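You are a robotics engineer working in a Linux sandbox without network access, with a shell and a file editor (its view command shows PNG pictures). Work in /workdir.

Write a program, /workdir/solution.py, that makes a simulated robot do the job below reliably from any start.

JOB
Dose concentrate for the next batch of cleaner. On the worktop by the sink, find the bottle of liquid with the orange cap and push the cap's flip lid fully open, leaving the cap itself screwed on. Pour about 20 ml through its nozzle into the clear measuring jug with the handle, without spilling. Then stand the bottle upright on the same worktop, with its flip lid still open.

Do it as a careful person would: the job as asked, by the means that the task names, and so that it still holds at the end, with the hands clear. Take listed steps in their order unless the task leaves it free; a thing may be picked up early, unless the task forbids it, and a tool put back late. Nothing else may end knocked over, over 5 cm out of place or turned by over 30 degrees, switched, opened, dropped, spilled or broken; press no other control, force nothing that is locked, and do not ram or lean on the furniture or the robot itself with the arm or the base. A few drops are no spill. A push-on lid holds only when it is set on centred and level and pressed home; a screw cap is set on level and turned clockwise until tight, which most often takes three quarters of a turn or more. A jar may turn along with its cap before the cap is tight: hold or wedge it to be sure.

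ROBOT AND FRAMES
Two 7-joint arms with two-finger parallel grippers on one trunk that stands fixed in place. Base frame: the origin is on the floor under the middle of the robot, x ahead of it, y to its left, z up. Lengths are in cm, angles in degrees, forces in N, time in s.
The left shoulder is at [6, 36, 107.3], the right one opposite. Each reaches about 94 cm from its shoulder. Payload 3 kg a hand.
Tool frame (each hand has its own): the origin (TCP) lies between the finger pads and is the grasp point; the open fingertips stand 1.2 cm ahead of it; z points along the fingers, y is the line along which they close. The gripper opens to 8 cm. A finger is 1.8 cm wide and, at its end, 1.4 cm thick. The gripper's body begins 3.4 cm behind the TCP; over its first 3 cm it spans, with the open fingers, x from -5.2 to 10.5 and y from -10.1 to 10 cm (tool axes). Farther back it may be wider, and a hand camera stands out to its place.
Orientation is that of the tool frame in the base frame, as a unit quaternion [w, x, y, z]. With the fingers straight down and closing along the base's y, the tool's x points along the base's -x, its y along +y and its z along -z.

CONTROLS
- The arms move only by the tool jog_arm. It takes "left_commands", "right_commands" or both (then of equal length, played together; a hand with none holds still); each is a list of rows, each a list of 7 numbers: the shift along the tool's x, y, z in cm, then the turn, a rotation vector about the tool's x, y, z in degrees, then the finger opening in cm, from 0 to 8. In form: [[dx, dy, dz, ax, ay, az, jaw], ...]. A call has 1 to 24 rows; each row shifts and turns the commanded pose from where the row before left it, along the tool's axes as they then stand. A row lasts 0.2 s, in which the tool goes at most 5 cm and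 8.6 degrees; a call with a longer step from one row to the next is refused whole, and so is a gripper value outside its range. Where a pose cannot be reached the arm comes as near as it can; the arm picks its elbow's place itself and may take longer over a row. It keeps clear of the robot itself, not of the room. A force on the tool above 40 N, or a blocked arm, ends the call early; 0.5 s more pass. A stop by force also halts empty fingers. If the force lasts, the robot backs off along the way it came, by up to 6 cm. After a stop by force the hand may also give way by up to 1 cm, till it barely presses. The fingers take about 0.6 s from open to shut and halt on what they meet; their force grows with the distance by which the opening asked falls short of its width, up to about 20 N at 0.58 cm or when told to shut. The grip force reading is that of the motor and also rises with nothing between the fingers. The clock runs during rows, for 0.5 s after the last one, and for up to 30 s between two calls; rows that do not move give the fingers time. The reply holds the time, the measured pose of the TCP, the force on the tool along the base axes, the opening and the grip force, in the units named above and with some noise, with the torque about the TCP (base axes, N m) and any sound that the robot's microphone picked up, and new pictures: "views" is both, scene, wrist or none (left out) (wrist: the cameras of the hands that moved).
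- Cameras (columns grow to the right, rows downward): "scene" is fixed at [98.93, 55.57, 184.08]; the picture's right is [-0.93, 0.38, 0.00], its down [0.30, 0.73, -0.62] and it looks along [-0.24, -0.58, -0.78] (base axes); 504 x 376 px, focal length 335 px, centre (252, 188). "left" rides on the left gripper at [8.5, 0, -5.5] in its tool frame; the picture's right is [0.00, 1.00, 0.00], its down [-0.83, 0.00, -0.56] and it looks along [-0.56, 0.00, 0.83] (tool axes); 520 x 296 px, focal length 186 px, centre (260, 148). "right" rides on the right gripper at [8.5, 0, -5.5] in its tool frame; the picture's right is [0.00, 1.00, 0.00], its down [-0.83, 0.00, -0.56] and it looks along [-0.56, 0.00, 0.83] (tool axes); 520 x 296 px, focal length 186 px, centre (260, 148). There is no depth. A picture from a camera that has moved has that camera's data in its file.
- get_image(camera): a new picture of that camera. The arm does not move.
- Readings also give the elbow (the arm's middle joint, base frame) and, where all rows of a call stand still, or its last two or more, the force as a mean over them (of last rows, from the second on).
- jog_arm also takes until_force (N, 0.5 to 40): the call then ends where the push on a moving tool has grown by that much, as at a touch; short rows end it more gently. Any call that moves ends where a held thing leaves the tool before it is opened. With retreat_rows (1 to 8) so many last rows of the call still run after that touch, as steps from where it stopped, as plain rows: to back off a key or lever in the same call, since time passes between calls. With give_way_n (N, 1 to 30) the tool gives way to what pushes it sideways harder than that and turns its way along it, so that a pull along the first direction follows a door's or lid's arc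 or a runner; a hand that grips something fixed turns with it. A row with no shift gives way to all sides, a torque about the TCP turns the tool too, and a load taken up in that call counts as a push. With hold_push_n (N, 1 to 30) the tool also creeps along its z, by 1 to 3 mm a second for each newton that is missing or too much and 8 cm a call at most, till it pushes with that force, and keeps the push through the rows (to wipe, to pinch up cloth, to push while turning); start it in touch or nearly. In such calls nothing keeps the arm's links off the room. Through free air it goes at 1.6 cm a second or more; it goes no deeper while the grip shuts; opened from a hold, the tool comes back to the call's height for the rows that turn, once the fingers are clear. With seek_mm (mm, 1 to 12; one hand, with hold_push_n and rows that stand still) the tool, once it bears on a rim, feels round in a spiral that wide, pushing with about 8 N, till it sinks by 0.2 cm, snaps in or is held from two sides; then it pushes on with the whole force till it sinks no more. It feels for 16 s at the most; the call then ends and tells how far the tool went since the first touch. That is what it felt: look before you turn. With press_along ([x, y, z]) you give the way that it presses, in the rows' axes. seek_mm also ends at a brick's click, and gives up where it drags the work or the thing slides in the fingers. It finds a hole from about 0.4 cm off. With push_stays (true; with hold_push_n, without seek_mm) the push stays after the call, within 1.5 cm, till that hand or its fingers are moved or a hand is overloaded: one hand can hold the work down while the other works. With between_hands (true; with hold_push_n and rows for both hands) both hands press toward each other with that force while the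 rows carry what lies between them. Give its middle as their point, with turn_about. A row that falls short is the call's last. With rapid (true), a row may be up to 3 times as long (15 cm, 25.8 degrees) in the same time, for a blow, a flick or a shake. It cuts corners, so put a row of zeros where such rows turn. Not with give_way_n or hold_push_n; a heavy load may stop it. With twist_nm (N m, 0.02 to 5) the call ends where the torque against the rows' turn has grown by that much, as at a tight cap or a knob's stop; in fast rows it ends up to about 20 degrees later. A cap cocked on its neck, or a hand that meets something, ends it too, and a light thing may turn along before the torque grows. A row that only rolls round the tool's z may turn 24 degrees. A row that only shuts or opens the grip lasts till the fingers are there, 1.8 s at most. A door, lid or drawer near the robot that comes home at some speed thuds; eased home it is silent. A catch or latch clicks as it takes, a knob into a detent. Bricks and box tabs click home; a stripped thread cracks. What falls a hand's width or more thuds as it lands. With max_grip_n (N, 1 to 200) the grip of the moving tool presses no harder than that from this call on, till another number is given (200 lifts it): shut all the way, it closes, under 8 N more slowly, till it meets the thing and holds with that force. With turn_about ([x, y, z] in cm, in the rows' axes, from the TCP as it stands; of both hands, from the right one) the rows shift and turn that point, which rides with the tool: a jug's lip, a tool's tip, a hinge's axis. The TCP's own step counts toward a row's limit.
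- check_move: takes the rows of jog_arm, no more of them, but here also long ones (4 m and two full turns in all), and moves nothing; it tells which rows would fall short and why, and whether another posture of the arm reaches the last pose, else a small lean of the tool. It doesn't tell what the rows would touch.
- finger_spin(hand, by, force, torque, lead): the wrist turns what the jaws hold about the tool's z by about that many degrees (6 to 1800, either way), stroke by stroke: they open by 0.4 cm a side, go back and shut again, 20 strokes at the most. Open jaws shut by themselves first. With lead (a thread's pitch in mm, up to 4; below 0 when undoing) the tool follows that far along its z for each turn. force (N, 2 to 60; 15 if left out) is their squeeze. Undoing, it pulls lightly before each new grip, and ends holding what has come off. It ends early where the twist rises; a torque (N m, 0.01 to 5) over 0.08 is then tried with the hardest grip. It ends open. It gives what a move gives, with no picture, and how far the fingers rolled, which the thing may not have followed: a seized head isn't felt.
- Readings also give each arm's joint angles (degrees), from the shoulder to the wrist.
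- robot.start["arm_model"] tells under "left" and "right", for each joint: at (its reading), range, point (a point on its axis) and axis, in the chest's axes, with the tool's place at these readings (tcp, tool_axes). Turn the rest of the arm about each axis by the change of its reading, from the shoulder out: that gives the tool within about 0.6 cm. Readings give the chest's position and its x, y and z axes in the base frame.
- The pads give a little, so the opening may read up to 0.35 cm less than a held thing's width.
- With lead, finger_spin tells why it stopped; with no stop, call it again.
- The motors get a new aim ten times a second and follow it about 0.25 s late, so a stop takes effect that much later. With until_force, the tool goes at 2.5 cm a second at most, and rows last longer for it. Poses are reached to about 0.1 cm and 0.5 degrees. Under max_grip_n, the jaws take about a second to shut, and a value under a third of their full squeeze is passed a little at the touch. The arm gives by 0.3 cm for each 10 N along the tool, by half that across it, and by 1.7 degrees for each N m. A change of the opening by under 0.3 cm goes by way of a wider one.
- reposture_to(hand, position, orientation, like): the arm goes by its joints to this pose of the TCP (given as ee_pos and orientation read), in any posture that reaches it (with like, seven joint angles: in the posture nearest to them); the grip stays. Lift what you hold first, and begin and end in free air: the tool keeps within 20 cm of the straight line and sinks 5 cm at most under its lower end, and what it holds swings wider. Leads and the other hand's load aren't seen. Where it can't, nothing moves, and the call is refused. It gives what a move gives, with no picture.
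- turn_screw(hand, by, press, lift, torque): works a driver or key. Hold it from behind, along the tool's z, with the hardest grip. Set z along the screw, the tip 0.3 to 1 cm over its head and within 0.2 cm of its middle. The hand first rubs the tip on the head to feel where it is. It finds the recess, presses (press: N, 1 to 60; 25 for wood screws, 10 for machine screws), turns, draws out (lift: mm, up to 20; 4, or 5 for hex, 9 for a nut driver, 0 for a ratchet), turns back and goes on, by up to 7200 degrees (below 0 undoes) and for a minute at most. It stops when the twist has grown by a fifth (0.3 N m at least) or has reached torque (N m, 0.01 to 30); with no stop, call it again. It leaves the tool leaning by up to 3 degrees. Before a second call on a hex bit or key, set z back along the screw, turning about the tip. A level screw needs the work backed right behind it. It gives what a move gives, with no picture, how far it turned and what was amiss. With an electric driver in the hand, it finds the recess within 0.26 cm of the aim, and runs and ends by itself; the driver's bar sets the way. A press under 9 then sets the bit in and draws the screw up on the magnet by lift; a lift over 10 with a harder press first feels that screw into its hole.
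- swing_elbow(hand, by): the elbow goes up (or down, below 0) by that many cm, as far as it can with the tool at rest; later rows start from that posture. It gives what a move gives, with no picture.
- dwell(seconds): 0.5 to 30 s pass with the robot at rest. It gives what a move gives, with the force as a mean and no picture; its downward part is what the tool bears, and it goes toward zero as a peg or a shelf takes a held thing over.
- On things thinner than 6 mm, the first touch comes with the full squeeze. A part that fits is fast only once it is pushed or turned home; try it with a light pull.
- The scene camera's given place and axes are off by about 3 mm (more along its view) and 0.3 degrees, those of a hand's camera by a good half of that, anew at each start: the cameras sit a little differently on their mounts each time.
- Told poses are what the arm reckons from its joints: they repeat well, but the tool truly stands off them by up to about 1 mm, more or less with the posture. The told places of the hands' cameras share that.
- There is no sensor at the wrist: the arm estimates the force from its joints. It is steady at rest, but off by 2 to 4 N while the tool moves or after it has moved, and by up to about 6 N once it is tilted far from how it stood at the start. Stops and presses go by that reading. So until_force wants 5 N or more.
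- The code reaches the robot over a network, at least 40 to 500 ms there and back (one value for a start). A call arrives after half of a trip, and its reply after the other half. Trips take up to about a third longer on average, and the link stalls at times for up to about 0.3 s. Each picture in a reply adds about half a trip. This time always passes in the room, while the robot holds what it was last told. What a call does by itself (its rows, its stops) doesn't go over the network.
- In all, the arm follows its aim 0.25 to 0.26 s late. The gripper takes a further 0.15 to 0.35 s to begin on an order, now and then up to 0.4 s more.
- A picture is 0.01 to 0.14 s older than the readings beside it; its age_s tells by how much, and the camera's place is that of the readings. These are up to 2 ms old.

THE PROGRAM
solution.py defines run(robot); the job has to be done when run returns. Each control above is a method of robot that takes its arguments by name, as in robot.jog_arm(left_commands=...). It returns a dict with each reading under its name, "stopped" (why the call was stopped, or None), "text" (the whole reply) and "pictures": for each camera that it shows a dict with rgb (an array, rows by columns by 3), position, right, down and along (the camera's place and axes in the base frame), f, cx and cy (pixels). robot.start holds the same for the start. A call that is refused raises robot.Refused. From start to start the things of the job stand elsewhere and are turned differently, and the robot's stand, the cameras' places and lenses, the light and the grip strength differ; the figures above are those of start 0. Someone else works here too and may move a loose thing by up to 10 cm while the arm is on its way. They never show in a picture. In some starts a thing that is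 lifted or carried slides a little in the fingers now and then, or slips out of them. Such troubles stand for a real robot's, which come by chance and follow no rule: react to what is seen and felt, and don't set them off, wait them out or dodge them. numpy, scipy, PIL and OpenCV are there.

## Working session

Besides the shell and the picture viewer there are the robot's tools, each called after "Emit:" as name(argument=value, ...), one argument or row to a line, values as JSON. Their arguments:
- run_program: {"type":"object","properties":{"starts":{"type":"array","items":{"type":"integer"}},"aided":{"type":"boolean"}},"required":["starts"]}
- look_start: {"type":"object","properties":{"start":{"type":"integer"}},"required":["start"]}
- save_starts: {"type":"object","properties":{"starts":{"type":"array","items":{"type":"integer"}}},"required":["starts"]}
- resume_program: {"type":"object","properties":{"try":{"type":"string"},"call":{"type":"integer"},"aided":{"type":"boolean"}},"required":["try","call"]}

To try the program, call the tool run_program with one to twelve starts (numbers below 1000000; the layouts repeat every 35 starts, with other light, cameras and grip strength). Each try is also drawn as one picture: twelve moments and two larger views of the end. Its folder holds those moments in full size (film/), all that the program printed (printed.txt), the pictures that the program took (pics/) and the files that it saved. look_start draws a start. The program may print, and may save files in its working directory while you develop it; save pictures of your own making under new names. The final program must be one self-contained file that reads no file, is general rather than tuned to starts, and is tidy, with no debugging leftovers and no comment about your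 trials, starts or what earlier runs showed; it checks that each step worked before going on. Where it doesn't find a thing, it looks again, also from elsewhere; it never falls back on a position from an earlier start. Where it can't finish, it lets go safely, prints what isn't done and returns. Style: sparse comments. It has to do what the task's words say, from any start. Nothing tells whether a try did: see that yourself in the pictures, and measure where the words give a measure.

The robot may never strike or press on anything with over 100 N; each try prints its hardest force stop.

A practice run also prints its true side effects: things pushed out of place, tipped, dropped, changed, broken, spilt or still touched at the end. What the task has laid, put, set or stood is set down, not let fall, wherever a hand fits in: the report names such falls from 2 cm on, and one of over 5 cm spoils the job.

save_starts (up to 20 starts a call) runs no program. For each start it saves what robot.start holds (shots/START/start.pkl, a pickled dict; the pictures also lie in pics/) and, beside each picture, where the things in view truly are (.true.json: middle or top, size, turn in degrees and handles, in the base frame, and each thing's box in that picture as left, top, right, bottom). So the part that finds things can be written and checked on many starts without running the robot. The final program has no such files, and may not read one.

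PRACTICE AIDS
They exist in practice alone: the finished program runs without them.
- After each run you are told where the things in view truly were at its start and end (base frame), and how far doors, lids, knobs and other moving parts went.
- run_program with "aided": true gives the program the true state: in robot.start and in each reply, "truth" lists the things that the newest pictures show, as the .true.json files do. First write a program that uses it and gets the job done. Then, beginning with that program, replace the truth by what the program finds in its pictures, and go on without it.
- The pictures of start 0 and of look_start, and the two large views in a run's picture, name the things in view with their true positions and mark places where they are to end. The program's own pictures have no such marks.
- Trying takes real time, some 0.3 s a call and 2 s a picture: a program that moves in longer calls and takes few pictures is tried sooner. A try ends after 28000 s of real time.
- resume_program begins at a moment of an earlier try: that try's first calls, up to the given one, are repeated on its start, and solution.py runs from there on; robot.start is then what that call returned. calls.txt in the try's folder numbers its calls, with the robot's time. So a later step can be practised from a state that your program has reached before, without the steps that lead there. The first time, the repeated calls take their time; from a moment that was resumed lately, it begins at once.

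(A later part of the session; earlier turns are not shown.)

```bash
cd /workdir/dev; sed -n 1,420p s/e.py
```

```text
# ---------------------------------------------------------------- the job

# Joint angles for working from above and from the side, and where the hand waits in each.
POSTURES = {'above': ([7, -30, 0, 128, 0, 35, -178], (57, 30, 132, 5, 43)),
            'side': ([-50, 40, 70, 120, 125, 30, 0], (56, 22, 124, 55, 5))}
LOOKOUTS = ((74, 13, 125, 15, 48), (56, 10, 128, 22, 43), (70, 26, 130, 5, 45), (64, 4, 134, 25, 45))


def station(hand, x, y, z, az, down):
    return np.array([x, -SIDE[hand] * y, z], float), facing(SIDE[hand] * az, down)


def spin(hand, start, end, down):
    """Poses, high over the worktop, that turn the wrist outward between these angles."""
    return [station(hand, 57, 30, 128, 7 - angle, down) for angle in np.linspace(start, end, 3)]


def between_fingers(hold):
    x, y, z = hold.deck @ turn([0, 1, 0], hold.lean)
    return abs(x) < 1.5 and abs(y) < 0.6 and z > 4.5 and abs(hold.lean) < 18


class Job:
    def __init__(self, robot):
        self.rig = Rig(robot)
        self.posture = dict.fromkeys(SIDE)
        self.cap = self.jug = self.handle = self.pot = self.cells = self.room = self.top = None
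        self.holder = None  # the hand at the bottle
        self.hold = None  # the cap as seen from that hand, while the bottle is off the worktop
        self.aim = None  # the hand's direction while pouring, and the direction it tips the bottle in
        self.lid = self.poured = 0.0
        self.ml_per_newton = 1.0

    # -- looking

    def park(self, hand, posture=None):
        posture = posture or self.posture[hand] or 'above'
        like, place = POSTURES[posture]
        if self.posture[hand]:
            self.rig.move(hand, station(hand, *POSTURES[self.posture[hand]][1]), step=4)
        if posture != self.posture[hand]:
            self.rig.reposture(hand, station(hand, *place), like)
            self.posture[hand] = posture

    def look_around(self, lookouts):
        views = []
        for hand in SIDE:
            for place in (*lookouts, POSTURES['above'][1]):
                self.rig.move(hand, station(hand, *place), step=4)
                views += self.rig.look(hand)
        return views + self.rig.look('scene')

    def survey(self):
        """Find the worktop, the jug and the bottle. If the bottle has fallen over, tell how it lies."""
        rig = self.rig
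        first = rig.robot.start['pictures']
        for hand in SIDE:
            self.park(hand, 'above')
            rig.offset[hand] = mount_offset([View(hand, first[hand]), *rig.look(hand)])
        for lookouts in (LOOKOUTS[:2], LOOKOUTS[2:], LOOKOUTS):
            views, missing = self.look_around(lookouts), 'bottle with the orange cap'
            fallen = None if self.top is None else find_fallen(views, self.cells.mean(0) + BOTTLE_R * UP, 40)
            deck = fallen[0] if fallen else find_bottle(views)
            if deck is None:
                continue
            cells, room = bare_worktop(views + [View(h, first[h], rig.offset[h]) for h in SIDE],
                                       deck - (BOTTLE_R if fallen else DECK_H) * UP)
            if room.max() < 6:
                continue
            self.cells, self.room, self.top, missing = cells, room, cells[0, 2], 'jug'
            jug, self.pot = (find_vessel(views, shape, cells[room > 0].mean(0), 36) for shape in (JUG, POT))
            if jug is not None:
                self.jug, self.handle = jug, handle_directions(views, jug)
                self.cap = Cap(np.append(deck[:2], self.top + DECK_H) if fallen else deck, None, self.lid)
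                return fallen
        raise Trouble(f'the {missing} was not found on the worktop')

    def jug_stayed(self, hand):
        """Look where the jug and the pot stand now, while this hand is at work."""
        rig, helper = self.rig, OTHER[hand]
        views = rig.look('scene', helper)
        position, axes = rig.pose(helper)
        jug = find_vessel(views, JUG, self.jug, 13)
        if jug is None or apart(jug, self.jug) > 1.2:
            for shift in ((7, -6 * SIDE[helper], 0), (-4, -6 * SIDE[helper], 5), (0, 0, 0)):
                rig.move(helper, (position + shift, axes))
                views += rig.look(helper)
            jug = find_vessel(views, JUG, self.jug, 13)
        if jug is None:
            raise Trouble('the jug is out of sight')
        pot = None if self.pot is None else find_vessel(views, POT, self.pot, 13, margin=1.6)
        if pot is not None and apart(pot, self.pot) > 1.2:
            self.pot = pot
        if apart(jug, self.jug) < 1.2:
            return True
        self.jug, self.handle = jug, handle_directions(views, jug)
        return False

    def sees_bottle(self, hand):
        score = bottle_score(self.rig.look(hand), self.cap.deck + lattice(0.2, 3, 3)).max()
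        note('there', score)
        return score > 0.65

    def see_cap(self, hand):
        cap = fit_cap(*self.rig.look(hand), self.cap.deck)
        if cap is None or abs(cap.deck[2] - self.top - DECK_H) > 0.8:
            raise Trouble('the bottle does not stand where it did')
        self.cap, self.lid = Cap(cap.deck, self.cap.tab if cap.tab is None else cap.tab, cap.lid), cap.lid
        return cap

    def has_bottle(self):
        return self.holder is not None and abs(self.rig.now[self.holder + '_width'] - 2 * BOTTLE_R + 0.5) < 1

    def see_hold(self):
        """Look how the lifted bottle sits in the fingers. Gives the view, or None if the cap is not made out."""
        if not self.has_bottle():
            raise Trouble('the bottle slipped out of the fingers')
        view, = self.rig.look(self.holder)
        inside = view.in_hand()
        for slide in (0, 1, -1, 2, -2, -3):
            hold = fit_cap(inside, self.hold.deck + slide * UP, self.hold.lean)
            if hold is not None and between_fingers(hold) and abs(hold.lid - self.hold.lid) < 25:
                self.hold = hold
                return view
        return None

    def check_hold(self):
        view = self.see_hold()
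        if view is None or not 5.3 < self.hold.deck[2] < 9.8:
            raise Trouble('the bottle has slid too far in the fingers')
        return view

    # -- finding room

    def corner(self):
        return self.cells[self.room > 2, :2].min(0) - 2

    def posts(self):
        """What stands on and beside the worktop, for gap()."""
        posts = [(*self.jug[:2], JUG[1], 0, JUG[2])]
        posts += [(*(self.jug + r * heading(az))[:2], 1.3, 0, JUG[2]) for az in self.handle for r in (-5.9, 7.2, 9)]
        if self.pot is not None:  # with the paddle that leans out of it
            posts += [(*self.pot[:2], *size) for size in ((POT[1], 0, POT[2]), (5, 11.5, 14), (7, 14, 18))]
        front, right = self.corner()
        posts += [(front + x, right - 6, 6, 0, 100) for x in (23, 30, 37)]  # shelves
        return np.array(posts) + [0, 0, 0, self.top, self.top]

    def approaches(self, hand, deck):
        """The directions from which the hand may get at the standing bottle, best first, with the gaps left."""
        posts, leads = self.posts(), np.arange(5, 76, 5)
        azs = bearing(hand, deck) + SIDE[hand] * leads
        gaps = np.array([gap(HAND, *beside(deck, az, back=np.c_[[0, 3.5, 7]]), posts).min() for az in azs])
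        strain = 0.03 * np.abs(leads - 42) + 0.1 * np.maximum(np.abs(leads - 47) - 23, 0)
        return [(azs[i], gaps[i]) for i in np.argsort(strain - np.minimum(gaps, 3))]

    def pourer(self):
        far = {hand: apart(self.jug, shoulder(hand)) for hand in SIDE}
        return 'left' if far['right'] > max(88, far['left'] + 2) else 'right'

    def choose_spot(self, here=None):
        """A bare place that both hands reach, with room to turn the bottle."""
        posts = self.posts()

        def room(deck):
            gaps = [gap(HAND, *beside(deck, bearing('right', deck) + lead), posts) for lead in (30, 43, 57, 70)]
            if self.pourer() == 'left':
                gaps.append(self.approaches('left', deck)[0][1])
            return min(*gaps, gap(BOTTLE, deck, np.eye(3), posts))

        def cost(deck):
            return max(apart(deck, shoulder(hand)) for hand in SIDE) - 10 * min(room(deck), 3) - 6 * (deck is here)

        decks = [np.append(cell[:2], self.cap.deck[2]) for cell in self.cells[self.room > 6]]
        if here is not None and here[0] > self.corner()[0] + 5:
            decks.append(here)
        spot = min((d for d in decks if all(58 < apart(d, shoulder(hand)) < 88 for hand in SIDE)), key=cost, default=None)
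        if spot is None or room(spot) < 0.5:
            raise Trouble('there is no free place to work on the bottle')
        note('spot', spot, room(spot), self.pourer())
        return spot

    # -- handling the bottle

    def az(self, hand):
        return azimuth(self.rig.pose(hand)[1][:, 2])

    def close_on_bottle(self):
        if abs(self.rig.grip(self.holder, 0) - 2 * BOTTLE_R) > 0.6:
            raise Trouble('the fingers missed the bottle')

    def take(self, hand):
        rig = self.rig
        self.park(hand, 'side')
        for az, room in self.approaches(hand, self.cap.deck):
            position, axes = beside(self.cap.deck, az, back=7)
            if room > 0 and rig.reaches(hand, (position + 17 * UP, axes), (position, axes),
                                        beside(self.cap.deck, az, LOW_GRIP, -1)):
                break
        else:
            raise Trouble('the hand cannot get at the bottle')
        note('take', az, room)
        for height in (17, 11, 5):
            rig.move(hand, (position + height * UP, axes))
            if not self.sees_bottle(hand):
                raise Trouble('the bottle is not where it was')
            if height == 11 and not self.jug_stayed(hand):
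                raise Trouble('the jug is not where it was')
        rig.move(hand, (position, axes))
        self.see_cap(hand)
        rig.move(hand, beside(self.cap.deck, az, HIGH_GRIP, 4.5), step=1)
        self.see_cap(hand)
        self.holder = hand
        rig.move(hand, beside(self.cap.deck, az, LOW_GRIP), step=1)
        self.see_cap(hand)
        self.close_on_bottle()

    def withdraw(self, hand, look=False):
        """Open the fingers if they are round the bottle, back out and up, and park."""
        rig = self.rig
        if hand == self.holder:
            rig.grip(hand, 8)
            self.hold = None
            position, axes = rig.pose(hand)
            rig.move(hand, (position - 5 * axes[:, 2], axes), step=1)
            self.holder = None
        if look:
            self.see_cap(hand)
        position, axes = rig.pose(hand)
        if self.top is not None and position[2] < self.top + 22:
            rig.move(hand, above(hand, (position, axes), self.top + 26 - position[2]))
        if rig.jaw[hand] < 8:
            rig.grip(hand, 8)
        self.park(hand)

    def held_deck(self):
        position, axes = self.rig.pose(self.holder)
        return position + axes @ facing(0).T @ self.hold.deck

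    def holding(self, deck, az, tilt=np.eye(3)):
        """The pose that brings the held bottle's deck there."""
        axes = tilt @ facing(az, -self.hold.lean)
        return deck - axes @ facing(0).T @ self.hold.deck, axes

    def lift(self, height):
        if self.hold is None:
            position, axes = self.rig.pose(self.holder)
            self.hold = Cap(facing(0) @ axes.T @ (self.cap.deck - position), None, self.lid)
        deck = np.append(self.held_deck()[:2], self.cap.deck[2] + height)
        self.rig.move(self.holder, self.holding(deck, self.az(self.holder)), step=min(height / 5, 2))

    def carry(self, goal, az):
        """Take the lifted bottle to this place, over the jug if need be, and set it down."""
        rig, hand, posts, start = self.rig, self.holder, self.posts(), self.held_deck()
        way = zip(np.linspace(start, np.append(goal[:2], start[2]), 20), np.linspace(self.az(hand), az, 20))
        gaps = [min(gap(HAND, *self.holding(deck, a), posts), gap(BOTTLE, deck, np.eye(3), posts)) for deck, a in way]
        note('carry', min(gaps))
        height = max(start[2] - goal[2], LOW_CARRY if min(gaps) > min(1.2, gaps[0] - 0.1) else HIGH_CARRY)
        if height > start[2] - goal[2] + 0.5:
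            self.lift(height)
            self.see_hold()
        rig.move(hand, self.holding(goal + height * UP, az), step=1.5, swing=3)
        self.cap = Cap(goal, None, self.lid)
        if height > LOW_CARRY + 1:
            self.see_hold()
            rig.move(hand, self.holding(goal + LOW_CARRY * UP, az), step=1.5)
        for _ in range(4):
            seen = self.see_hold() is not None
            if seen and self.held_deck()[2] < goal[2] + 0.25:
                break
            if rig.move(hand, self.holding(goal - (0.1 if seen else 3.5) * UP, az), step=0.15, touch=8) and not seen:
                break
        else:
            raise Trouble('the bottle did not come down on the worktop')
        self.hold = None

    def bring_to_spot(self):
        for _ in range(4):
            self.jug_stayed('right')
            spot = self.choose_spot(self.cap.deck)
            if spot is self.cap.deck:
                return
            self.lift(LOW_CARRY)
            self.check_hold()
            self.carry(spot, bearing('right', spot) + 45)
            self.regrip(self.az('right'), LOW_GRIP)
        raise Trouble('the bottle could not be brought to a free place')

    def swing(self, az):
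        (position, axes), deck, angle = self.rig.pose('right'), self.cap.deck, az - self.az('right')
        turns = [turn(UP, a) for a in np.linspace(0, angle, 2 + int(abs(angle) / 2.5))[1:]]
        self.rig.move('right', *((deck + t @ (position - deck), t @ axes) for t in turns))

    def regrip(self, az, below=HIGH_GRIP):
        self.rig.grip('right', 8)
        sunk = self.top + 24 - self.rig.now['right_elbow'][2]
        if sunk > 4:
            self.rig.call('swing_elbow', hand='right', by=sunk)
        self.swing(az)
        self.rig.move('right', beside(self.see_cap('right').deck, az, below), step=0.5)
        self.close_on_bottle()

    def turn_tab(self, goal, slack):
        """Turn the standing bottle, stroke by stroke, till its tab is seen to point that way."""
        low, high = bearing('right', self.cap.deck) + np.array([30, 70])
        for _ in range(24):
            seen = self.see_cap('right').tab
            need = high - low if self.cap.tab is None else wrap(goal - self.cap.tab)
            stroke = np.clip(need, low - high, high - low)
            start = np.clip(self.az('right'), low - min(stroke, 0), high - max(stroke, 0))
            if abs(need) < slack and seen is not None:
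                return
            if abs(need) < slack:
                self.cap.tab = None
            elif abs(start - self.az('right')) > 4:
                self.regrip(start)
            else:
                self.swing(self.az('right') + stroke)
                self.cap.tab = None if self.cap.tab is None else self.cap.tab + stroke
        raise Trouble('the tab of the lid could not be turned into place')

    # -- after a fall

    def fallen_grasps(self, deck, az):
        """Ways to take the lying bottle from above and raise its cap end, best first."""
        along, tilt, posts, ways = heading(az), turn(heading(az - 90), 17), self.posts(), []

        def room(hand, way):
            return min(min(gap(HAND, *pose, posts), spare_reach(hand, *pose)) for pose in way)

        for hand, below, roll, lean, ahead in product(SIDE, (5, 7, 8.5, 11, 14), range(-24, 25, 12), (-8, 0, 4, 8), (-1, 1)):
            axes = turn(along, roll) @ facing(az, 90 - lean)
            near, grasp = ((deck - below * along - back * axes[:, 2], axes) for back in (5, 0.25 + abs(lean) / 30))
            raised = grasp[0] + (DECK_H - below) * (tilt @ along)[2] * UP + ahead * along, tilt @ axes
            way_in = [above(hand, near, 12), above(hand, near, 6), near, grasp]
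            way_out = [raised, *(above(hand, raised, height) for height in (3, 6, 12, 18))]
            if below > 9 - lean / 3 or room(hand, way_out) < 0.3:
                way_out = []
            spare = room(hand, way_in + way_out)
            cost = 0.03 * abs(roll) + 0.1 * abs(lean) + 0.2 * ahead - min(spare, 2.5) - 5 * bool(way_out)
            if spare > 0.3:
                ways.append((cost, hand, way_in, way_out, lean))
        return [way[1:] for way in sorted(ways, key=lambda way: way[0])]

    def pick_up(self, deck, az):
        """Stand the lying bottle up or, where there is no room for that, roll it into the open."""
        rig = self.rig
        for hand, way_in, way_out, lean in self.fallen_grasps(deck, az):
            angle = (SIDE[hand] * (bearing(hand, way_in[-1][0]) - az) + 45) % 360 - 45
            way_in = spin(hand, 0, angle, 90) + way_in
            way_out = way_out and way_out + spin(hand, angle, 250, 65) + [station(hand, *POSTURES['side'][1])]
            if rig.reaches(hand, *way_in, *way_out):
                break
        else:
            raise Trouble('neither hand can get at the fallen bottle')
        (near, axes), grasp = way_in[-2:]
        note('pickup', hand, grasp[0], axes[:, 2], lean, angle, len(way_out))
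        self.posture[hand] = None
        rig.move(hand, *way_in[:-3])
        again = find_fallen(rig.look(hand), deck, 12)
        if again is None or apart(again[0], deck) > 1.5 or abs(wrap(again[1] - az)) > 8:
            raise Trouble('the bottle does not lie where it did')
        rig.move(hand, *way_in[-3:-1], step=1.5)
        expected = facing(0) @ axes.T @ (deck - near)
        hold = fit_cap(rig.look(hand)[0].in_hand(), expected, lean) or Cap(expected, None, self.lid, lean)
        aside = axes[:, 1] * (expected - hold.deck)[1] * [1, 1, 0]
        self.holder = hand
        rig.move(hand, (grasp[0] + aside, axes), step=0.5)
        if not way_out:
            rig.move(hand, (grasp[0] + self.way_into_open(deck, az, grasp), axes), step=0.3)
            return
        rig.pinch(hand)
        note('pinch', rig.now[hand + '_grip_force'], rig.jaw[hand], rig.now[hand + '_width'])
        rig.move(hand, (way_out[0][0] + aside, way_out[0][1]), step=0.4)
        self.hold = Cap(facing(0) @ axes.T @ (deck - grasp[0]), None, hold.lid, lean)
        self.see_hold()
        note('raised', self.tilt(), self.hold)
        if rig.now[hand + '_width'] < 2 * BOTTLE_R - 0.35 or self.tilt() > 78:
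            self.hold = None
            raise Trouble('the nozzle did not rise clear of the liquid')
        rig.grip(hand, 0)
        rig.move(hand, *way_out[1:], step=2)
        self.posture[hand] = 'side'
        self.see_hold()
        self.stand_bottle(None)

    def way_into_open(self, deck, az, grasp):
        posts, lying = self.posts(), turn(heading(az + 90), 90)

        def worth(shift):
            room = min(gap(HAND, grasp[0] + k * shift, grasp[1], posts) for k in (0.3, 0.6, 1))
            edge = (deck + shift - DECK_H / 2 * heading(az))[0] - self.corner()[0]
            return gap(BOTTLE, deck + shift, lying, posts) - 0.3 * shift[0] + 20 * min(room, edge - 8, 0)

        return max(np.c_[[-6, -3.5, 3.5, 6]] * heading(az + 90), key=worth)

    # -- opening

    def push_lid(self, effort):
        """Hook the left fingertips under the tab and sweep the lid round its hinge."""
        rig, deck, out = self.rig, self.cap.deck, heading(self.cap.tab)
        axes = facing(self.cap.tab + 180, 60)
        edge = axes @ [0.9, 0, 1.2]

        def tip(s, h):
            return deck + s * out + h * UP - edge, axes

        def arc(radius, angle):
            s, h, _ = radius * heading(angle)
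            return tip(s - CAP_R, h)

        rig.move('left', tip(7, 7))
        rig.move('left', tip(2.4, 2), tip(2.2, -0.7), step=1)
        gave_way = rig.move('left', tip(0.95, -0.7), step=0.1, touch=6)
        s = (rig.pose('left')[0] + edge - deck) @ out
        note('touch', s, rig.now['left_ft_force'])
        s -= 0.12 * gave_way + 0.07 * effort  # the tab barely stands out: keep the tips against the cap
        rig.move('left', tip(s, -0.5), tip(s - 0.05, 0.2), tip(s - 0.25, 0.8), step=0.15)
        cap = fit_cap(*rig.look('right'), deck)
        note('popped', cap)
        if cap is None or cap.lid > 10:
```

```bash
cd /workdir/dev; sed -n 420,641p s/e.py; cat s/z.py; cat mky.py y1.py lg.sh
```

```text
        if cap is None or cap.lid > 10:
            rig.move('left', *(arc(2.2, a) for a in range(35, 136, 10)), step=0.4)
            rig.move('left', arc(2.7, LID_OPEN + 1 + 4 * effort), step=0.12, touch=7 + 3 * effort)
        note('end', rig.now['left_ft_force'], rig.now['left_joint angles'])
        rig.move('left', (rig.pose('left')[0] + 3 * UP + 2 * out, axes), tip(7, 7), step=1.5)

    def lid_is_open(self):
        return self.lid > LID_OPEN - 7

    def open_lid(self):
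        self.turn_tab(bearing('right', self.cap.deck) + 120, 5)
        self.regrip(bearing('right', self.cap.deck) + 68)
        self.park('left', 'above')
        self.rig.grip('left', 0)
        self.see_cap('right')
        for effort in range(4):
            self.push_lid(effort)
            self.regrip(self.az('right'))  # lets the bottle settle if the push has tilted it
            if self.see_cap('right').lid > LID_OPEN - 4:
                break
        self.withdraw('left')
        if not self.lid_is_open():
            raise Trouble('the lid did not open fully')

    # -- pouring

    def tipping(self, angles):
        """Poses that tip the bottle with its nozzle low over the near half of the jug."""
        (az, toward), posts, way = self.aim, self.posts(), []
        nozzles = self.jug - 3 * heading(toward) + (JUG[2] + np.arange(30, 2, -0.1))[:, None] * UP
        for angle in angles:
            tilt = turn(heading(toward + 90), angle)
            decks = nozzles - NOZZLE_H * tilt[:, 2]
            positions, axes = self.holding(decks, az, tilt)
            room = np.minimum(gap(HAND, positions, axes, posts), gap(BOTTLE, decks, tilt, posts))
            free = np.logical_and.accumulate(room > np.interp(angle, (30, 80), (3, 1.3)))
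            way.append((positions[max(free.sum() - 1, 0)], axes))
        return way

    def tilt(self):
        axis = self.rig.pose(self.holder)[1] @ facing(0, -self.hold.lean)[2]
        return np.degrees(np.arccos(np.clip(axis[2], -1, 1)))

    def tip_to(self, goal, look):
        for angle in np.linspace(self.tilt(), goal, 2 + int(abs(goal - self.tilt()) / 50))[1:]:
            self.rig.move(self.holder, *self.tipping(np.linspace(self.tilt(), angle, 11)[1:]))
            look()

    def go_over_jug(self):
        rig, hand = self.rig, self.holder
        ahead, back = bearing(hand, self.jug), rig.pose(hand)
        for lead, side in ((40, 90), (40, 75), (30, 75), (50, 100), (20, 75), (30, 60), (10, 65)):
            self.aim = ahead + SIDE[hand] * lead, ahead + SIDE[hand] * side
            way = self.tipping(np.linspace(0, POUR_TILT, 11))
            if rig.reaches(hand, *way, *way[-2::-1], back):
                note('aim', lead, side, np.array([w[0][2] for w in way]).round(1))
                rig.move(hand, way[0], step=2)
                return
        raise Trouble('the hand cannot tip the bottle over the jug')

    def gauge(self):
        """The air over the liquid in the upright, held bottle in ml, or None."""
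        self.rig.wait(4)
        view = self.check_hold()
        cap = fit_cap(view, self.held_deck(), lean=0)
        level = None if cap is None else fit_level(view, cap.deck)
        return None if level is None else np.pi * LIQUID_R ** 2 * level

    def squeeze(self, ml):
        """Ease the grip so that the bottle draws air, then press till this much has run or the stream ends."""
        rig, hand = self.rig, self.holder
        firm = rig.now[hand + '_grip_force']
        limit = min(max(firm - SQUEEZE_N, 10), 0.65 * firm)
        eased = rig.press(hand, limit)
        rig.wait(1.5)
        begun = rig.now['time_s']
        most = self.ml_per_newton * max(rig.press(hand, FIRM) - eased, 0.1)
        share = ml / most if most > ml + 1 else 0.98
        self.poured += share * most
        rig.wait(begun - FLOW_TIME * np.log(1 - share) - rig.now['time_s'] - 0.7)
        note('squeeze', firm, eased, rig.now[hand + '_grip_force'], most, share, -FLOW_TIME * np.log(1 - share), rig.now['time_s'] - begun)
        if most > ml + 1:
            rig.press(hand, limit)
            rig.wait(1.5)

    def shot(self):
        """Tip the bottle, squeeze, bring it upright and read from its level how much has run."""
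        hand, air, before = self.holder, self.gauge(), self.poured
        for angle in (POUR_TILT / 3, POUR_TILT):
            self.tip_to(angle, self.check_hold)
            if not self.jug_stayed(hand):
                self.rise_upright()
                self.go_over_jug()
                return
        for _ in range(3 if before else 1):
            if self.poured < DOSE - 1.5:
                self.squeeze(min(DOSE - self.poured, 0.8 * DOSE))
        self.tip_back()
        after, reckoned = self.gauge(), self.poured - before
        if air is not None and after is not None:
            self.poured = before + after - air
            if reckoned > 5:
                self.ml_per_newton *= np.clip((after - air) / reckoned, 0.5, 2) ** 0.7
        note('SHOT', reckoned, air, after, self.poured)

    def tip_back(self):
        self.see_hold()
        self.tip_to(POUR_TILT / 3, self.see_hold)
        self.rig.press(self.holder, FIRM)
        self.tip_to(0, self.see_hold)

    def rise_upright(self):
        position, axes = self.rig.pose(self.holder)
        position[2] = max(position[2], self.top + HIGH_CARRY + DECK_H - LOW_GRIP + 2)
        self.rig.move(self.holder, (position, axes), (position, facing(self.aim[0])))

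    def pour(self):
        hand = self.pourer()
        if hand == 'left':  # the tab turned to where the bottle will tip keeps the open lid above the stream
            self.turn_tab(self.approaches(hand, self.cap.deck)[0][0] - 50, 20)
            self.withdraw('right', look=True)
            self.take(hand)
        else:
            self.turn_tab(bearing(hand, self.cap.deck) + 120, 15)
            self.regrip(bearing(hand, self.cap.deck) + 68, LOW_GRIP)
        for height in (LOW_CARRY, HIGH_CARRY):
            self.lift(height)
            self.check_hold()
        self.go_over_jug()
        for _ in range(8):
            if self.poured > DOSE - 2:
                break
            if self.jug_stayed(hand):
                self.shot()
            else:
                self.go_over_jug()

    # -- the whole

    def stand_bottle(self, here):
        if self.posture[self.holder] is None:
            self.park(self.holder, 'side')
        elif self.tilt() > 25:
            self.tip_back()
        spot = self.choose_spot(here)
        self.carry(spot, self.approaches(self.holder, spot)[0][0])

    def lower_dangling(self):
        """The bottle has slid and hangs by its top: let it down by feel."""
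        rig, hand, spot = self.rig, self.holder, self.choose_spot(self.cap.deck)
        position, axes = rig.pose(hand)
        if apart(position, spot) > 3:
            axes = facing(self.approaches(hand, spot)[0][0])
            height = spot[2] + (HIGH_CARRY if position[2] > spot[2] else LOW_CARRY)
            rig.move(hand, (np.append(position[:2], height), facing(self.az(hand))),
                     (np.append(spot[:2], height), axes), step=1)
        rig.move(hand, (np.append(rig.pose(hand)[0][:2], spot[2] - 3.5), axes), step=0.3, touch=6)
        self.hold = None

    def stand_down(self):
        """Set down what is held and bring both hands clear."""
        if self.hold is not None and self.has_bottle():
            self.stand_bottle(self.cap.deck)
        elif self.hold is not None and self.rig.now[self.holder + '_width'] > 0.5:
            self.lower_dangling()
        for hand in sorted(SIDE, key=lambda hand: hand == self.holder):
            self.withdraw(hand)

    def undone(self):
        checks = {'the flip lid is not fully open': self.lid_is_open(),
                  f'{self.poured:.1f} ml are poured, not about {DOSE:.0f}': abs(self.poured - DOSE) < 3}
        return [what for what, done in checks.items() if not done]

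    def work(self):
        for _ in range(4):
            fallen = self.survey()
            if not fallen:
                break
            self.pick_up(*fallen)
            self.stand_down()
        else:
            raise Trouble('the fallen bottle could not be stood up')
        self.take('right')
        self.bring_to_spot()
        self.regrip(bearing('right', self.cap.deck) + 30)
        if not self.lid_is_open():
            self.open_lid()
        if self.poured < DOSE - 3:
            self.pour()
            self.stand_bottle(self.cap.deck)
        hand = self.holder
        self.withdraw(hand, look=True)
        if not self.sees_bottle(hand):
            raise Trouble('the bottle is not where it was set down')
        if not self.lid_is_open() or self.poured < DOSE - 3:
            raise Trouble('; '.join(self.undone()))


def succeeds(step):
    try:
        step()
    except Trouble as trouble:
        print(f'Trouble: {trouble}.')
        note('TROUBLE', trouble)
        return False
    return True


def run(robot):
    job = Job(robot)
    for _ in range(5):
        if succeeds(job.work):
            undone = job.undone()
            break
        undone = job.undone() + ['the bottle was not seen standing open at the end']
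        if not any(succeeds(job.stand_down) for _ in range(3)):
            undone.append('the hands are not clear')
            break
    print(f'Not done: {"; ".join(undone)}.' if undone else
          f'Done: {job.poured:.1f} ml poured, and the bottle stands with its lid at {job.lid:.0f} degrees.')




import pickle
np.set_printoptions(precision=2, suppress=True, linewidth=200)
LOG = open('log.txt', 'w')
TRUTH = {}
COUNT = [0, 0]
def note(*a):
    print(*[round(float(x), 2) if isinstance(x, (float, np.floating)) else x for x in a], file=LOG, flush=True)
_call = Rig.call
def call(self, control, **k):
    r = _call(self, control, **k)
    COUNT[0] += 1
    for l in r['text'].split('\n'):
        if control != 'check_move' and not l.startswith(('time_s', 'left_', 'right_', 'chest', 'taken', 'right joints allow', 'left joints allow')):
            note('   #', l)
    if control in ('jog_arm', 'reposture_to', 'swing_elbow'):
        h = k.get('hand') or ('left' if 'left_commands' in k else 'right')
        note('  >', COUNT[0], r['time_s'], control[:4], h[0], np.array(r[h + '_ee_pos']).round(1), 'q', np.array(r[h + '_joint angles']).round().astype(int), 'el', round(r[h + '_elbow'][2]), 'F', r[h + '_ft_force'], 'w', r[h + '_width'])
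    for t in r.get('truth') or []:
        old = TRUTH.get(t['name'])
        TRUTH[t['name']] = t
        if t != old and t['name'] in ('orange cap', 'measuring jug', 'steel pot', 'flip lid of the concentrate bottle'):
            if 'now' in t and 'lid' in t['name']:
                if not old or old['now'] != t['now']: note('   T lid', t['now'])
            else: note('   T', t['name'], t['centre'], 'tab' if 'cap' in t['name'] else 'yaw', wrap(t['yaw'] - 90 * ('cap' in t['name'])), 'tilt', t.get('tilt'))
    if r.get('pictures'):
        pickle.dump(dict(self.now, offset=self.offset), open('r%03d.pkl' % COUNT[0], 'wb'))
    return r
Rig.call = call
"""resume harness: python mky.py RUN CALL [extra.py]; the start pictures and worktop height are given"""
import sys,glob
d=sys.argv[1]
s=''.join(open(x).read() for x in sorted(glob.glob('/workdir/dev/s/[a-z].py')))
s+='''
_init = Job.__init__
def init(self, robot):
    _init(self, robot)
    rig = self.rig
    pics = {}
    for h in SIDE:
        rig.grip(h, 8)
        self.park(h, 'above')
        rig.move(h, station(h, 60, 25, 132, 5, 70))
        pics[h] = rig.call('get_image', camera=h)['pictures'][h]
    robot.start['pictures'] = pics
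    self.top, self.cells, self.lid = 91, np.array([[72, -8, 91.]]), 150
Job.__init__ = init
'''
for f in sys.argv[2:]: s+=open(f).read()
open('/workdir/solution.py','w').write(s)
def run(robot):
    job = Job(robot)
    def step():
        fallen = job.survey()
        if fallen: job.pick_up(*fallen)
        else: print('upright'); job.ok = True
    job.ok = False
    for _ in range(4):
        if not job.ok: succeeds(step); succeeds(job.stand_down)
for d in "$@"; do for f in $(ls -v /workdir/runs/$d/log.txt); do echo "== $f"; grep -E "^(TROUBLE|SHOT|squeeze|aim|take|spot|touch|   #)|T (measuring|steel)" $f | sed 's/; the commanded.*//' | cut -c1-130; done; done
```

```bash
cd /workdir/dev; cat s/b.py s/c.py
```

```text
# ---------------------------------------------------------------- seeing

CAMERA_AT = np.array([8.5, 0, -5.5])
CAMERA_AXES = np.array([[0, 1, 0], [-0.826, 0, -0.563], [-0.563, 0, 0.826]])


class View:
    def __init__(self, camera, picture, offset=(0, 0, 0)):
        self.camera, self.offset = camera, np.asarray(offset)
        self.rgb = np.asarray(picture['rgb'], np.float32)
        self.axes = np.array([picture['right'], picture['down'], picture['along']], float)
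        self.eye = np.array(picture['position'], float) + self.offset @ self.axes
        self.f = picture['f']
        self.mid = np.array([picture['cx'], picture['cy']]) - 0.5

    def in_hand(self):
        """The same view from a hand that stands level at the origin, pointing along x."""
        view = copy.copy(self)
        view.axes = CAMERA_AXES @ facing(0).T
        view.eye = facing(0) @ CAMERA_AT + self.offset @ view.axes
        return view

    def pixel(self, points):
        d = (points - self.eye) @ self.axes.T
        return self.mid + self.f * d[..., :2] / np.maximum(d[..., 2:], 0.1)

    def ray(self, uv):
        return unit(np.append((uv - self.mid) / self.f, 1) @ self.axes)

    @cached_property
    def grey(self):
        return np.log(self.rgb.mean(2) + 20)

    @cached_property
    def clear(self):
        """1 where the open fingers do not hide the scene."""
        mask = np.ones(self.rgb.shape[:2], np.float32)
        finger = np.array([(66, 46), (104, 46), (190, 125), (215, 150), (125, 150), (88, 102), (66, 90)])
        for s in (-1, 1) if self.camera in SIDE else ():
            cv2.fillPoly(mask, [(finger * [s, 1] * self.f / 186.4 + self.mid).astype(np.int32)], 0)
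        return mask

    @cached_property
    def balanced(self):
        c = blur(self.rgb, 0.7) + 4
        dull = c[c[..., 0] < 1.3 * c[..., 1]]
        return c / np.median(dull / dull[:, 1:2], axis=0)

    @cached_property
    def orange(self):
        r, g, b = self.balanced.transpose(2, 0, 1)
        return np.clip(np.minimum(r - b, 4 * np.minimum(r - g, g - b)) / (r + 8), 0, 1)

    @cached_property
    def red(self):
        return self.balanced[..., 0] - self.balanced[..., 1:].mean(2)

    @cached_property
    def edges(self):
        gx, gy = gradient(blur(self.grey, 0.8)).transpose(2, 0, 1)
        t = blur(np.dstack([gx * gx - gy * gy, 2 * gx * gy, gx * gx + gy * gy]), 1.1)
        e = t[..., :2] / (t[..., 2:] + 1.5 * np.median(t[..., 2]))
        return (e - blur(e, 8)) * self.clear[..., None]

    def outline(self, point):
        """Subpixel outline of the reddish patch at this point."""
        mask = (self.red > 0.2 * (self.balanced[..., 0] + 4)).astype(np.uint8)
        found, _ = cv2.findContours(mask, cv2.RETR_EXTERNAL, cv2.CHAIN_APPROX_NONE)
        uv = self.pixel(point).tolist()
        found = [c for c in found if len(c) > 40 and cv2.pointPolygonTest(c, uv, False) > 0]
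        if not found:
            return np.zeros((0, 2))
        line = found[0][:, 0].astype(float)
        inward = (np.roll(line, -2, 0) - np.roll(line, 2, 0))[:, ::-1] * [1, -1]
        inward, steps = unit(inward + 1e-6), np.arange(-3, 3.6, 0.5)
        slope = np.diff(sample(self.red, line[:, None] + steps[:, None] * inward[:, None]))
        weight = np.maximum(slope - 0.5 * slope.max(1, keepdims=True), 1e-6)
        edge = line + inward * (weight @ (steps[1:] - 0.25) / weight.sum(1))[:, None]
        return edge[(np.abs(line - self.mid) < self.mid - 3).all(1)]

    def runs_along(self, points, tangents):
        """How well the picture's edges follow these bits of curve."""
        uv = self.pixel(points)
        d = self.pixel(points + 0.05 * tangents) - uv
        e, du, dv = sample(self.edges, uv), d[..., 0], d[..., 1]
        return (e[..., 0] * (dv * dv - du * du) - e[..., 1] * 2 * du * dv) / (du * du + dv * dv + 1e-12)


def mount_offset(views):
    """Where a hand camera really sits, in its own axes, from the outline of the open finger pads."""
    pad = np.array([(1.01, 3.9, .91), (1.01, 4.82, .91), (1.01, 4.78, -.52), (-.79, 4.79, -.52), (-.79, 4, -.52)])
    pad = (pad - CAMERA_AT) @ CAMERA_AXES.T
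    t = np.linspace(0.15, 0.85, 8)[:, None, None]
    points = pad[:-1] * (1 - t) + pad[1:] * t
    outward = unit(np.diff(pad[:, :2] / pad[:, 2:], axis=0))[:, ::-1] * [1, -1]
    slope = gradient(blur(np.mean([v.grey for v in views], axis=0), 0.8))
    best = np.zeros(3)
    for step in (0.06, 0.012):
        offsets, score = best + lattice(step, 8, 3), 0
        for s in (-1, 1):
            d = points * [s, 1, 1] - offsets[:, None, None]
            uv = views[0].mid + views[0].f * d[..., :2] / d[..., 2:]
            score = score + (sample(slope, uv) * outward * [s, 1]).sum((1, 2, 3))
        best = offsets[score.argmax()]
    return best


def bottle_score(views, decks):
    """An orange knob over a wider column of orange liquid."""
    rim = np.radians(np.linspace(-20, 200, 6))
    probes = [(r * np.cos(a), r * np.sin(a), -0.3, w / 6) for a in rim for r, w in ((1, 0.7), (1.9, -0.6))]
    probes += [(x, -0.8, -0.3, 0.15) for x in (-0.5, 0.5)]
    probes += [(s * x, 0, z, w) for s in (-1, 1) for z in (-7, -10) for x, w in ((2.2, 0.25), (4.2, -0.25))]
    probes, total = np.array(probes), 0
    for view in views:
        ray = unit(decks - view.eye)
        across = unit(np.cross(ray, UP))
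        basis = np.stack([across, np.cross(across, ray), UP + 0 * ray], 1)
        total = total + sample(view.orange, view.pixel(decks[:, None] + probes[:, :3] @ basis)) @ probes[:, 3]
    return total / len(views)


def find_bottle(views):
    """The deck of the upright bottle, or None."""
    guesses = []
    for view in views:
        _, _, stats, middles = cv2.connectedComponentsWithStats((view.orange > 0.62).astype(np.uint8))
        for i in np.argsort(-stats[1:, cv2.CC_STAT_AREA])[:12] + 1:
            guesses.append(view.eye + np.arange(5, 150, 0.4)[:, None] * view.ray(middles[i]) + 0.3 * UP)
    if not guesses:
        return None
    decks = np.concatenate(guesses)
    for step in (0.3, 0.1, 0):
        score = bottle_score(views, decks)
        decks = decks[score.argmax()] + lattice(step, 6, 3)
    note('bottle', decks[0], score.max())
    return decks[0] if score.max() > 0.45 else None


def fallen_score(views, decks, axes):
    """The same bottle on its side, pointing along these axes."""
    probes = [(-0.7, 0, 0.3), (-0.7, 0.8, 0.3), (-1.1, 2, -0.3), (1.2, 0.5, -0.3), (-3, 2, 0.1), (-17.5, 2, -0.1)]
    probes += [(x, BOTTLE_R + s * d, -s / 15) for x in np.linspace(-4.5, -14.5, 5) for s in (-1, 1) for d in (0.3, 0.8, 1.6)]
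    along, aside, weight = np.array([(x, s * y, w / 2) for x, y, w in probes for s in (-1, 1)]).T[..., None]
    total = 0
    for view in views:
        across = unit(np.cross(decks - view.eye, axes))
        total = total + sample(view.orange, view.pixel(decks[:, None] + along * axes[:, None] + aside * across[:, None]))
    return (total @ weight)[:, 0] / len(views)


def find_fallen(views, around, reach):
    """The deck of the bottle lying on the worktop and the direction it points in, or None."""
    decks, azs = around + lattice(1, reach), np.arange(0, 360, 10)
    decks = decks[np.argsort(-sum(sample(view.orange, view.pixel(decks)) for view in views))[:400]]
    for step in (0.3, 0.1, 0):
        score = np.array([fallen_score(views, decks, heading(az) + 0 * decks) for az in azs])
        i, j = np.unravel_index(score.argmax(), score.shape)
        decks, azs = decks[j] + lattice(step, 5), azs[i] + 8 * step * np.arange(-5, 6)
    note('fallen', decks[0], azs[0], score.max())
    return (decks[0], azs[0]) if score.max() > 0.4 else None


def vessel_score(views, feet, shape):
    r0, r1, h = shape
    feet, t, total = feet[:, None], np.linspace(0.05, 0.95, 10)[:, None], 0
    for view in views:
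        for r, z, n, weight in ((r1, h, 48, 1), (r0, 0.2, 24, 0.4)):
            total = total + weight * view.runs_along(feet + ring(r, z, n), np.cross(UP, ring(1, 0, n))).mean(1)
        d = view.eye - feet
        cos = (r0 + (r1 - r0) * d[..., 2] / h) / apart(view.eye, feet)
        for s in (-1, 1):
            out = heading(azimuth(d) + s * np.degrees(np.arccos(np.minimum(cos, 1))))
            wall = (r1 - r0) * out + h * UP
            total = total + 0.3 * view.runs_along(feet + r0 * out + t * wall, wall / h).mean(1) * (cos[:, 0] < 1)
    return total / len(views)


def find_vessel(views, shape, around, reach, margin=1.15):
    """The middle of the foot of a round vessel on the worktop, or None."""
    feet = around + lattice(0.4, int(reach / 0.4))
    score = np.concatenate([vessel_score(views, part, shape) for part in np.array_split(feet, 16)])
    best = feet[score.argmax()]
    rival = score[apart(feet, best) > 2].max()
    feet = best + lattice(0.1, 4)
    score = vessel_score(views, feet, shape)
    note('vessel', feet[score.argmax()], score.max(), rival)
    return feet[score.argmax()] if score.max() > max(0.22, margin * rival) else None


def handle_directions(views, foot):
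    """Every direction in which the jug's handle may point."""
    directions = np.arange(0, 360, 3.0)
    out = heading(directions)[:, None, None]
    across = np.cross(UP, out)
    bar = foot + 9.5 * out + np.linspace(4, 11.5, 12)[:, None] * UP
    arm = foot + np.linspace(6.5, 8.7, 6)[:, None] * out + 13.3 * UP
    total = 0
    for view in views:
        for points, along, weight in ((bar, UP, 1), (arm, out, 0.6)):
            aside = unit(np.cross(points - view.eye, along)) * np.array([-.7, -.45, .45, .7])[:, None, None]
            total = total + weight * view.runs_along(points + aside, along).mean((1, 2))
    note('handle', directions[total.argmax()], total.max() / len(views))
    return directions[total > 0.7 * total.max()]


def bare_worktop(views, around, reach=40, step=0.2):
    """Points of the worktop and their distance to anything that is not its bare, speckled surface."""
    def texture(view, cells):
        uv = view.pixel(cells)
        g = sample(view.grey, uv)
        return blur(g, 0.7) - blur(g, 2), sample(view.clear, uv)

    def agreement(cells):
        maps, out = [texture(v, cells) for v in views], []
        for i, (a, seen_a) in enumerate(maps):
            for j, (b, seen_b) in enumerate(maps[:i]):
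                if views[i].camera == views[j].camera:
                    ga, gb = gradient(a), gradient(b)
                    xx, yy = blur(ga * gb, 5).transpose(2, 0, 1)
                    xy = blur((ga * gb[..., ::-1]).sum(2), 5)
                    energy = np.sqrt(blur((ga * ga).sum(2), 5) * blur((gb * gb).sum(2), 5)) + 1e-9
                    out.append((xx + yy - np.hypot(xx - yy, xy)) / energy * (blur(seen_a * seen_b, 3) > 0.9))
        return np.array(out)

    def grid(n):
        return around + lattice(step, n).reshape(2 * n + 1, -1, 3)

    heights = np.arange(-0.9, 1, 0.15)
    fit = [(np.maximum(agreement(grid(90) + dz * UP), 0) ** 2).mean() for dz in heights]
    cells = grid(int(reach / step)) + heights[np.argmax(fit)] * UP
    match = np.max([agreement(cells + dz * UP).max(0) for dz in (-0.15, 0, 0.15)], axis=0)
    bare = cv2.morphologyEx((match > 0.25).astype(np.uint8), cv2.MORPH_CLOSE, np.ones((9, 9)))
    room = cv2.distanceTransform(np.pad(bare, 1), cv2.DIST_L2, 5)[1:-1, 1:-1] * step
    bare_worktop.dbg = match, bare
    return cells[::5, ::5].reshape(-1, 3), room[::5, ::5].ravel()


@dataclass
class Cap:
    deck: np.ndarray
    tab: float  # direction of the closed lid's tab; None where the outline does not tell
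    lid: float
    lean: float = 0.0  # away from the camera


def cap_parts(tab, lid):
    pivot = np.array([-CAP_R, 0, 0.06])
    base = np.vstack([ring(CAP_R, -1.44), ring(CAP_R, -0.05), ring(CAP_R - 0.1, 0.04)])
    nozzle = np.vstack([ring(0.27, 0, 12), ring(0.21, NOZZLE_H, 12)])
    hinge = np.vstack([ring(0.09, y, 12)[:, [0, 2, 1]] for y in (-0.36, 0.36)]) + pivot
    dome = np.vstack([ring(1.14, 0.08), ring(1.12, 0.45), ring(0.98, 0.95), ring(0.83, 1.07)])
    lip = np.array([(x, y, z) for x in (1, 1.39) for y in (-0.51, 0.51) for z in (0.18, 0.3)])
    dome, lip = [(part - pivot) @ turn([0, 1, 0], lid) + pivot for part in (dome, lip)]
    yaw = turn(UP, -tab)
    return [part @ yaw for part in (base, nozzle, hinge, dome, lip)]


def outside(view, outline, parts):
    """Signed distance in pixels from each outline point to the image of these convex parts."""
    normals = ring(1, n=72)[:, :2].T
    reach = outline @ normals
    return np.min([(reach - (view.pixel(part) @ normals).max(0)).max(1) for part in parts], axis=0)


def robust_fit(errors, x, steps=0.3):
    for scale in (3, 0.5):
        x = x + steps * least_squares(lambda d: errors(x + steps * d), np.zeros(len(x)),
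                                      loss='cauchy', f_scale=scale, max_nfev=25).x
    return x


def fit_cap(view, deck, lean=None):
    """Fit the cap and its lid to a close, level view, and its lean if one is guessed. None if it is not about there."""
    outline = view.outline(deck - 0.6 * UP)
    outline = outline[outline[:, 1] < view.pixel(deck + ring(CAP_R, -2))[:, 1].max()]  # leaves out liquid in the neck
    lower = outline[outline[:, 1] > view.pixel(deck - 0.2 * UP)[1]]
    if len(lower) < 15:
        return None

    def errors(x):
        tilt = turn(view.axes[0], x[5])
        return outside(view, outline, [x[:3] + part @ tilt for part in cap_parts(*x[3:5])])

    def cost(x):
        return np.log1p((errors(x) / 0.7) ** 2).sum()

    def turned(x, angles):
        return min((x + [0, 0, 0, angle, 0, 0] for angle in angles), key=cost)

    def fit_from(start):
        tabs = range(0, 360, 10)
        x = min((turned(np.r_[start, 0, lid, lean or 0], tabs) for lid in range(0, LID_OPEN + 1, 25)), key=cost)
        steps = np.array([0.1, 0.1, 0.1, 5, 5, 3 * (lean is not None and x[4] > 90)])
        return robust_fit(errors, turned(robust_fit(errors, x, steps), tabs), steps)

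    by_base = robust_fit(lambda x: outside(view, lower, [x + cap_parts(0, 0)[0]]), deck)
    x = min(fit_from(deck), fit_from(by_base), key=cost)
    margin = cost(turned(x, range(20, 341, 10))) - cost(x)
    side_on = 45 < abs(wrap(x[3] - azimuth(x[:3] - view.eye))) < 125 and view.eye[2] > x[2] + 1.5
    note('cap', x, margin, np.median(np.abs(errors(x))), side_on)
    if np.median(np.abs(errors(x))) > 0.8 or np.linalg.norm(x[:3] - deck) > 2:
        return None
    return Cap(x[:3], wrap(x[3]) if margin > 5 and (side_on or x[4] > 30) else None, *x[4:])


def fit_level(view, deck):
    """How far below the deck the liquid stands in the nearly upright bottle, or None."""
    rim = LIQUID_R * heading(azimuth(deck - view.eye) + np.linspace(-115, 115, 60))
    middles = (deck - np.arange(4, 11, 0.05)[:, None, None] * UP + lattice(0.1, 6)).reshape(-1, 3)
    for step in (0.025, 0.005, 0):
        inner, outer = (sample(view.red, view.pixel(middles[:, None] + k * rim)) for k in (0.98, 1.02))
        score = (np.sign(inner - outer) * np.sqrt(np.abs(inner - outer))).mean(1)
        middles = middles[score.argmax()] + lattice(step, 5, 3)
    note('level', middles[0] - deck, score.max())
    return np.linalg.norm(middles[0] - deck) if score.max() > 2.5 else None
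```

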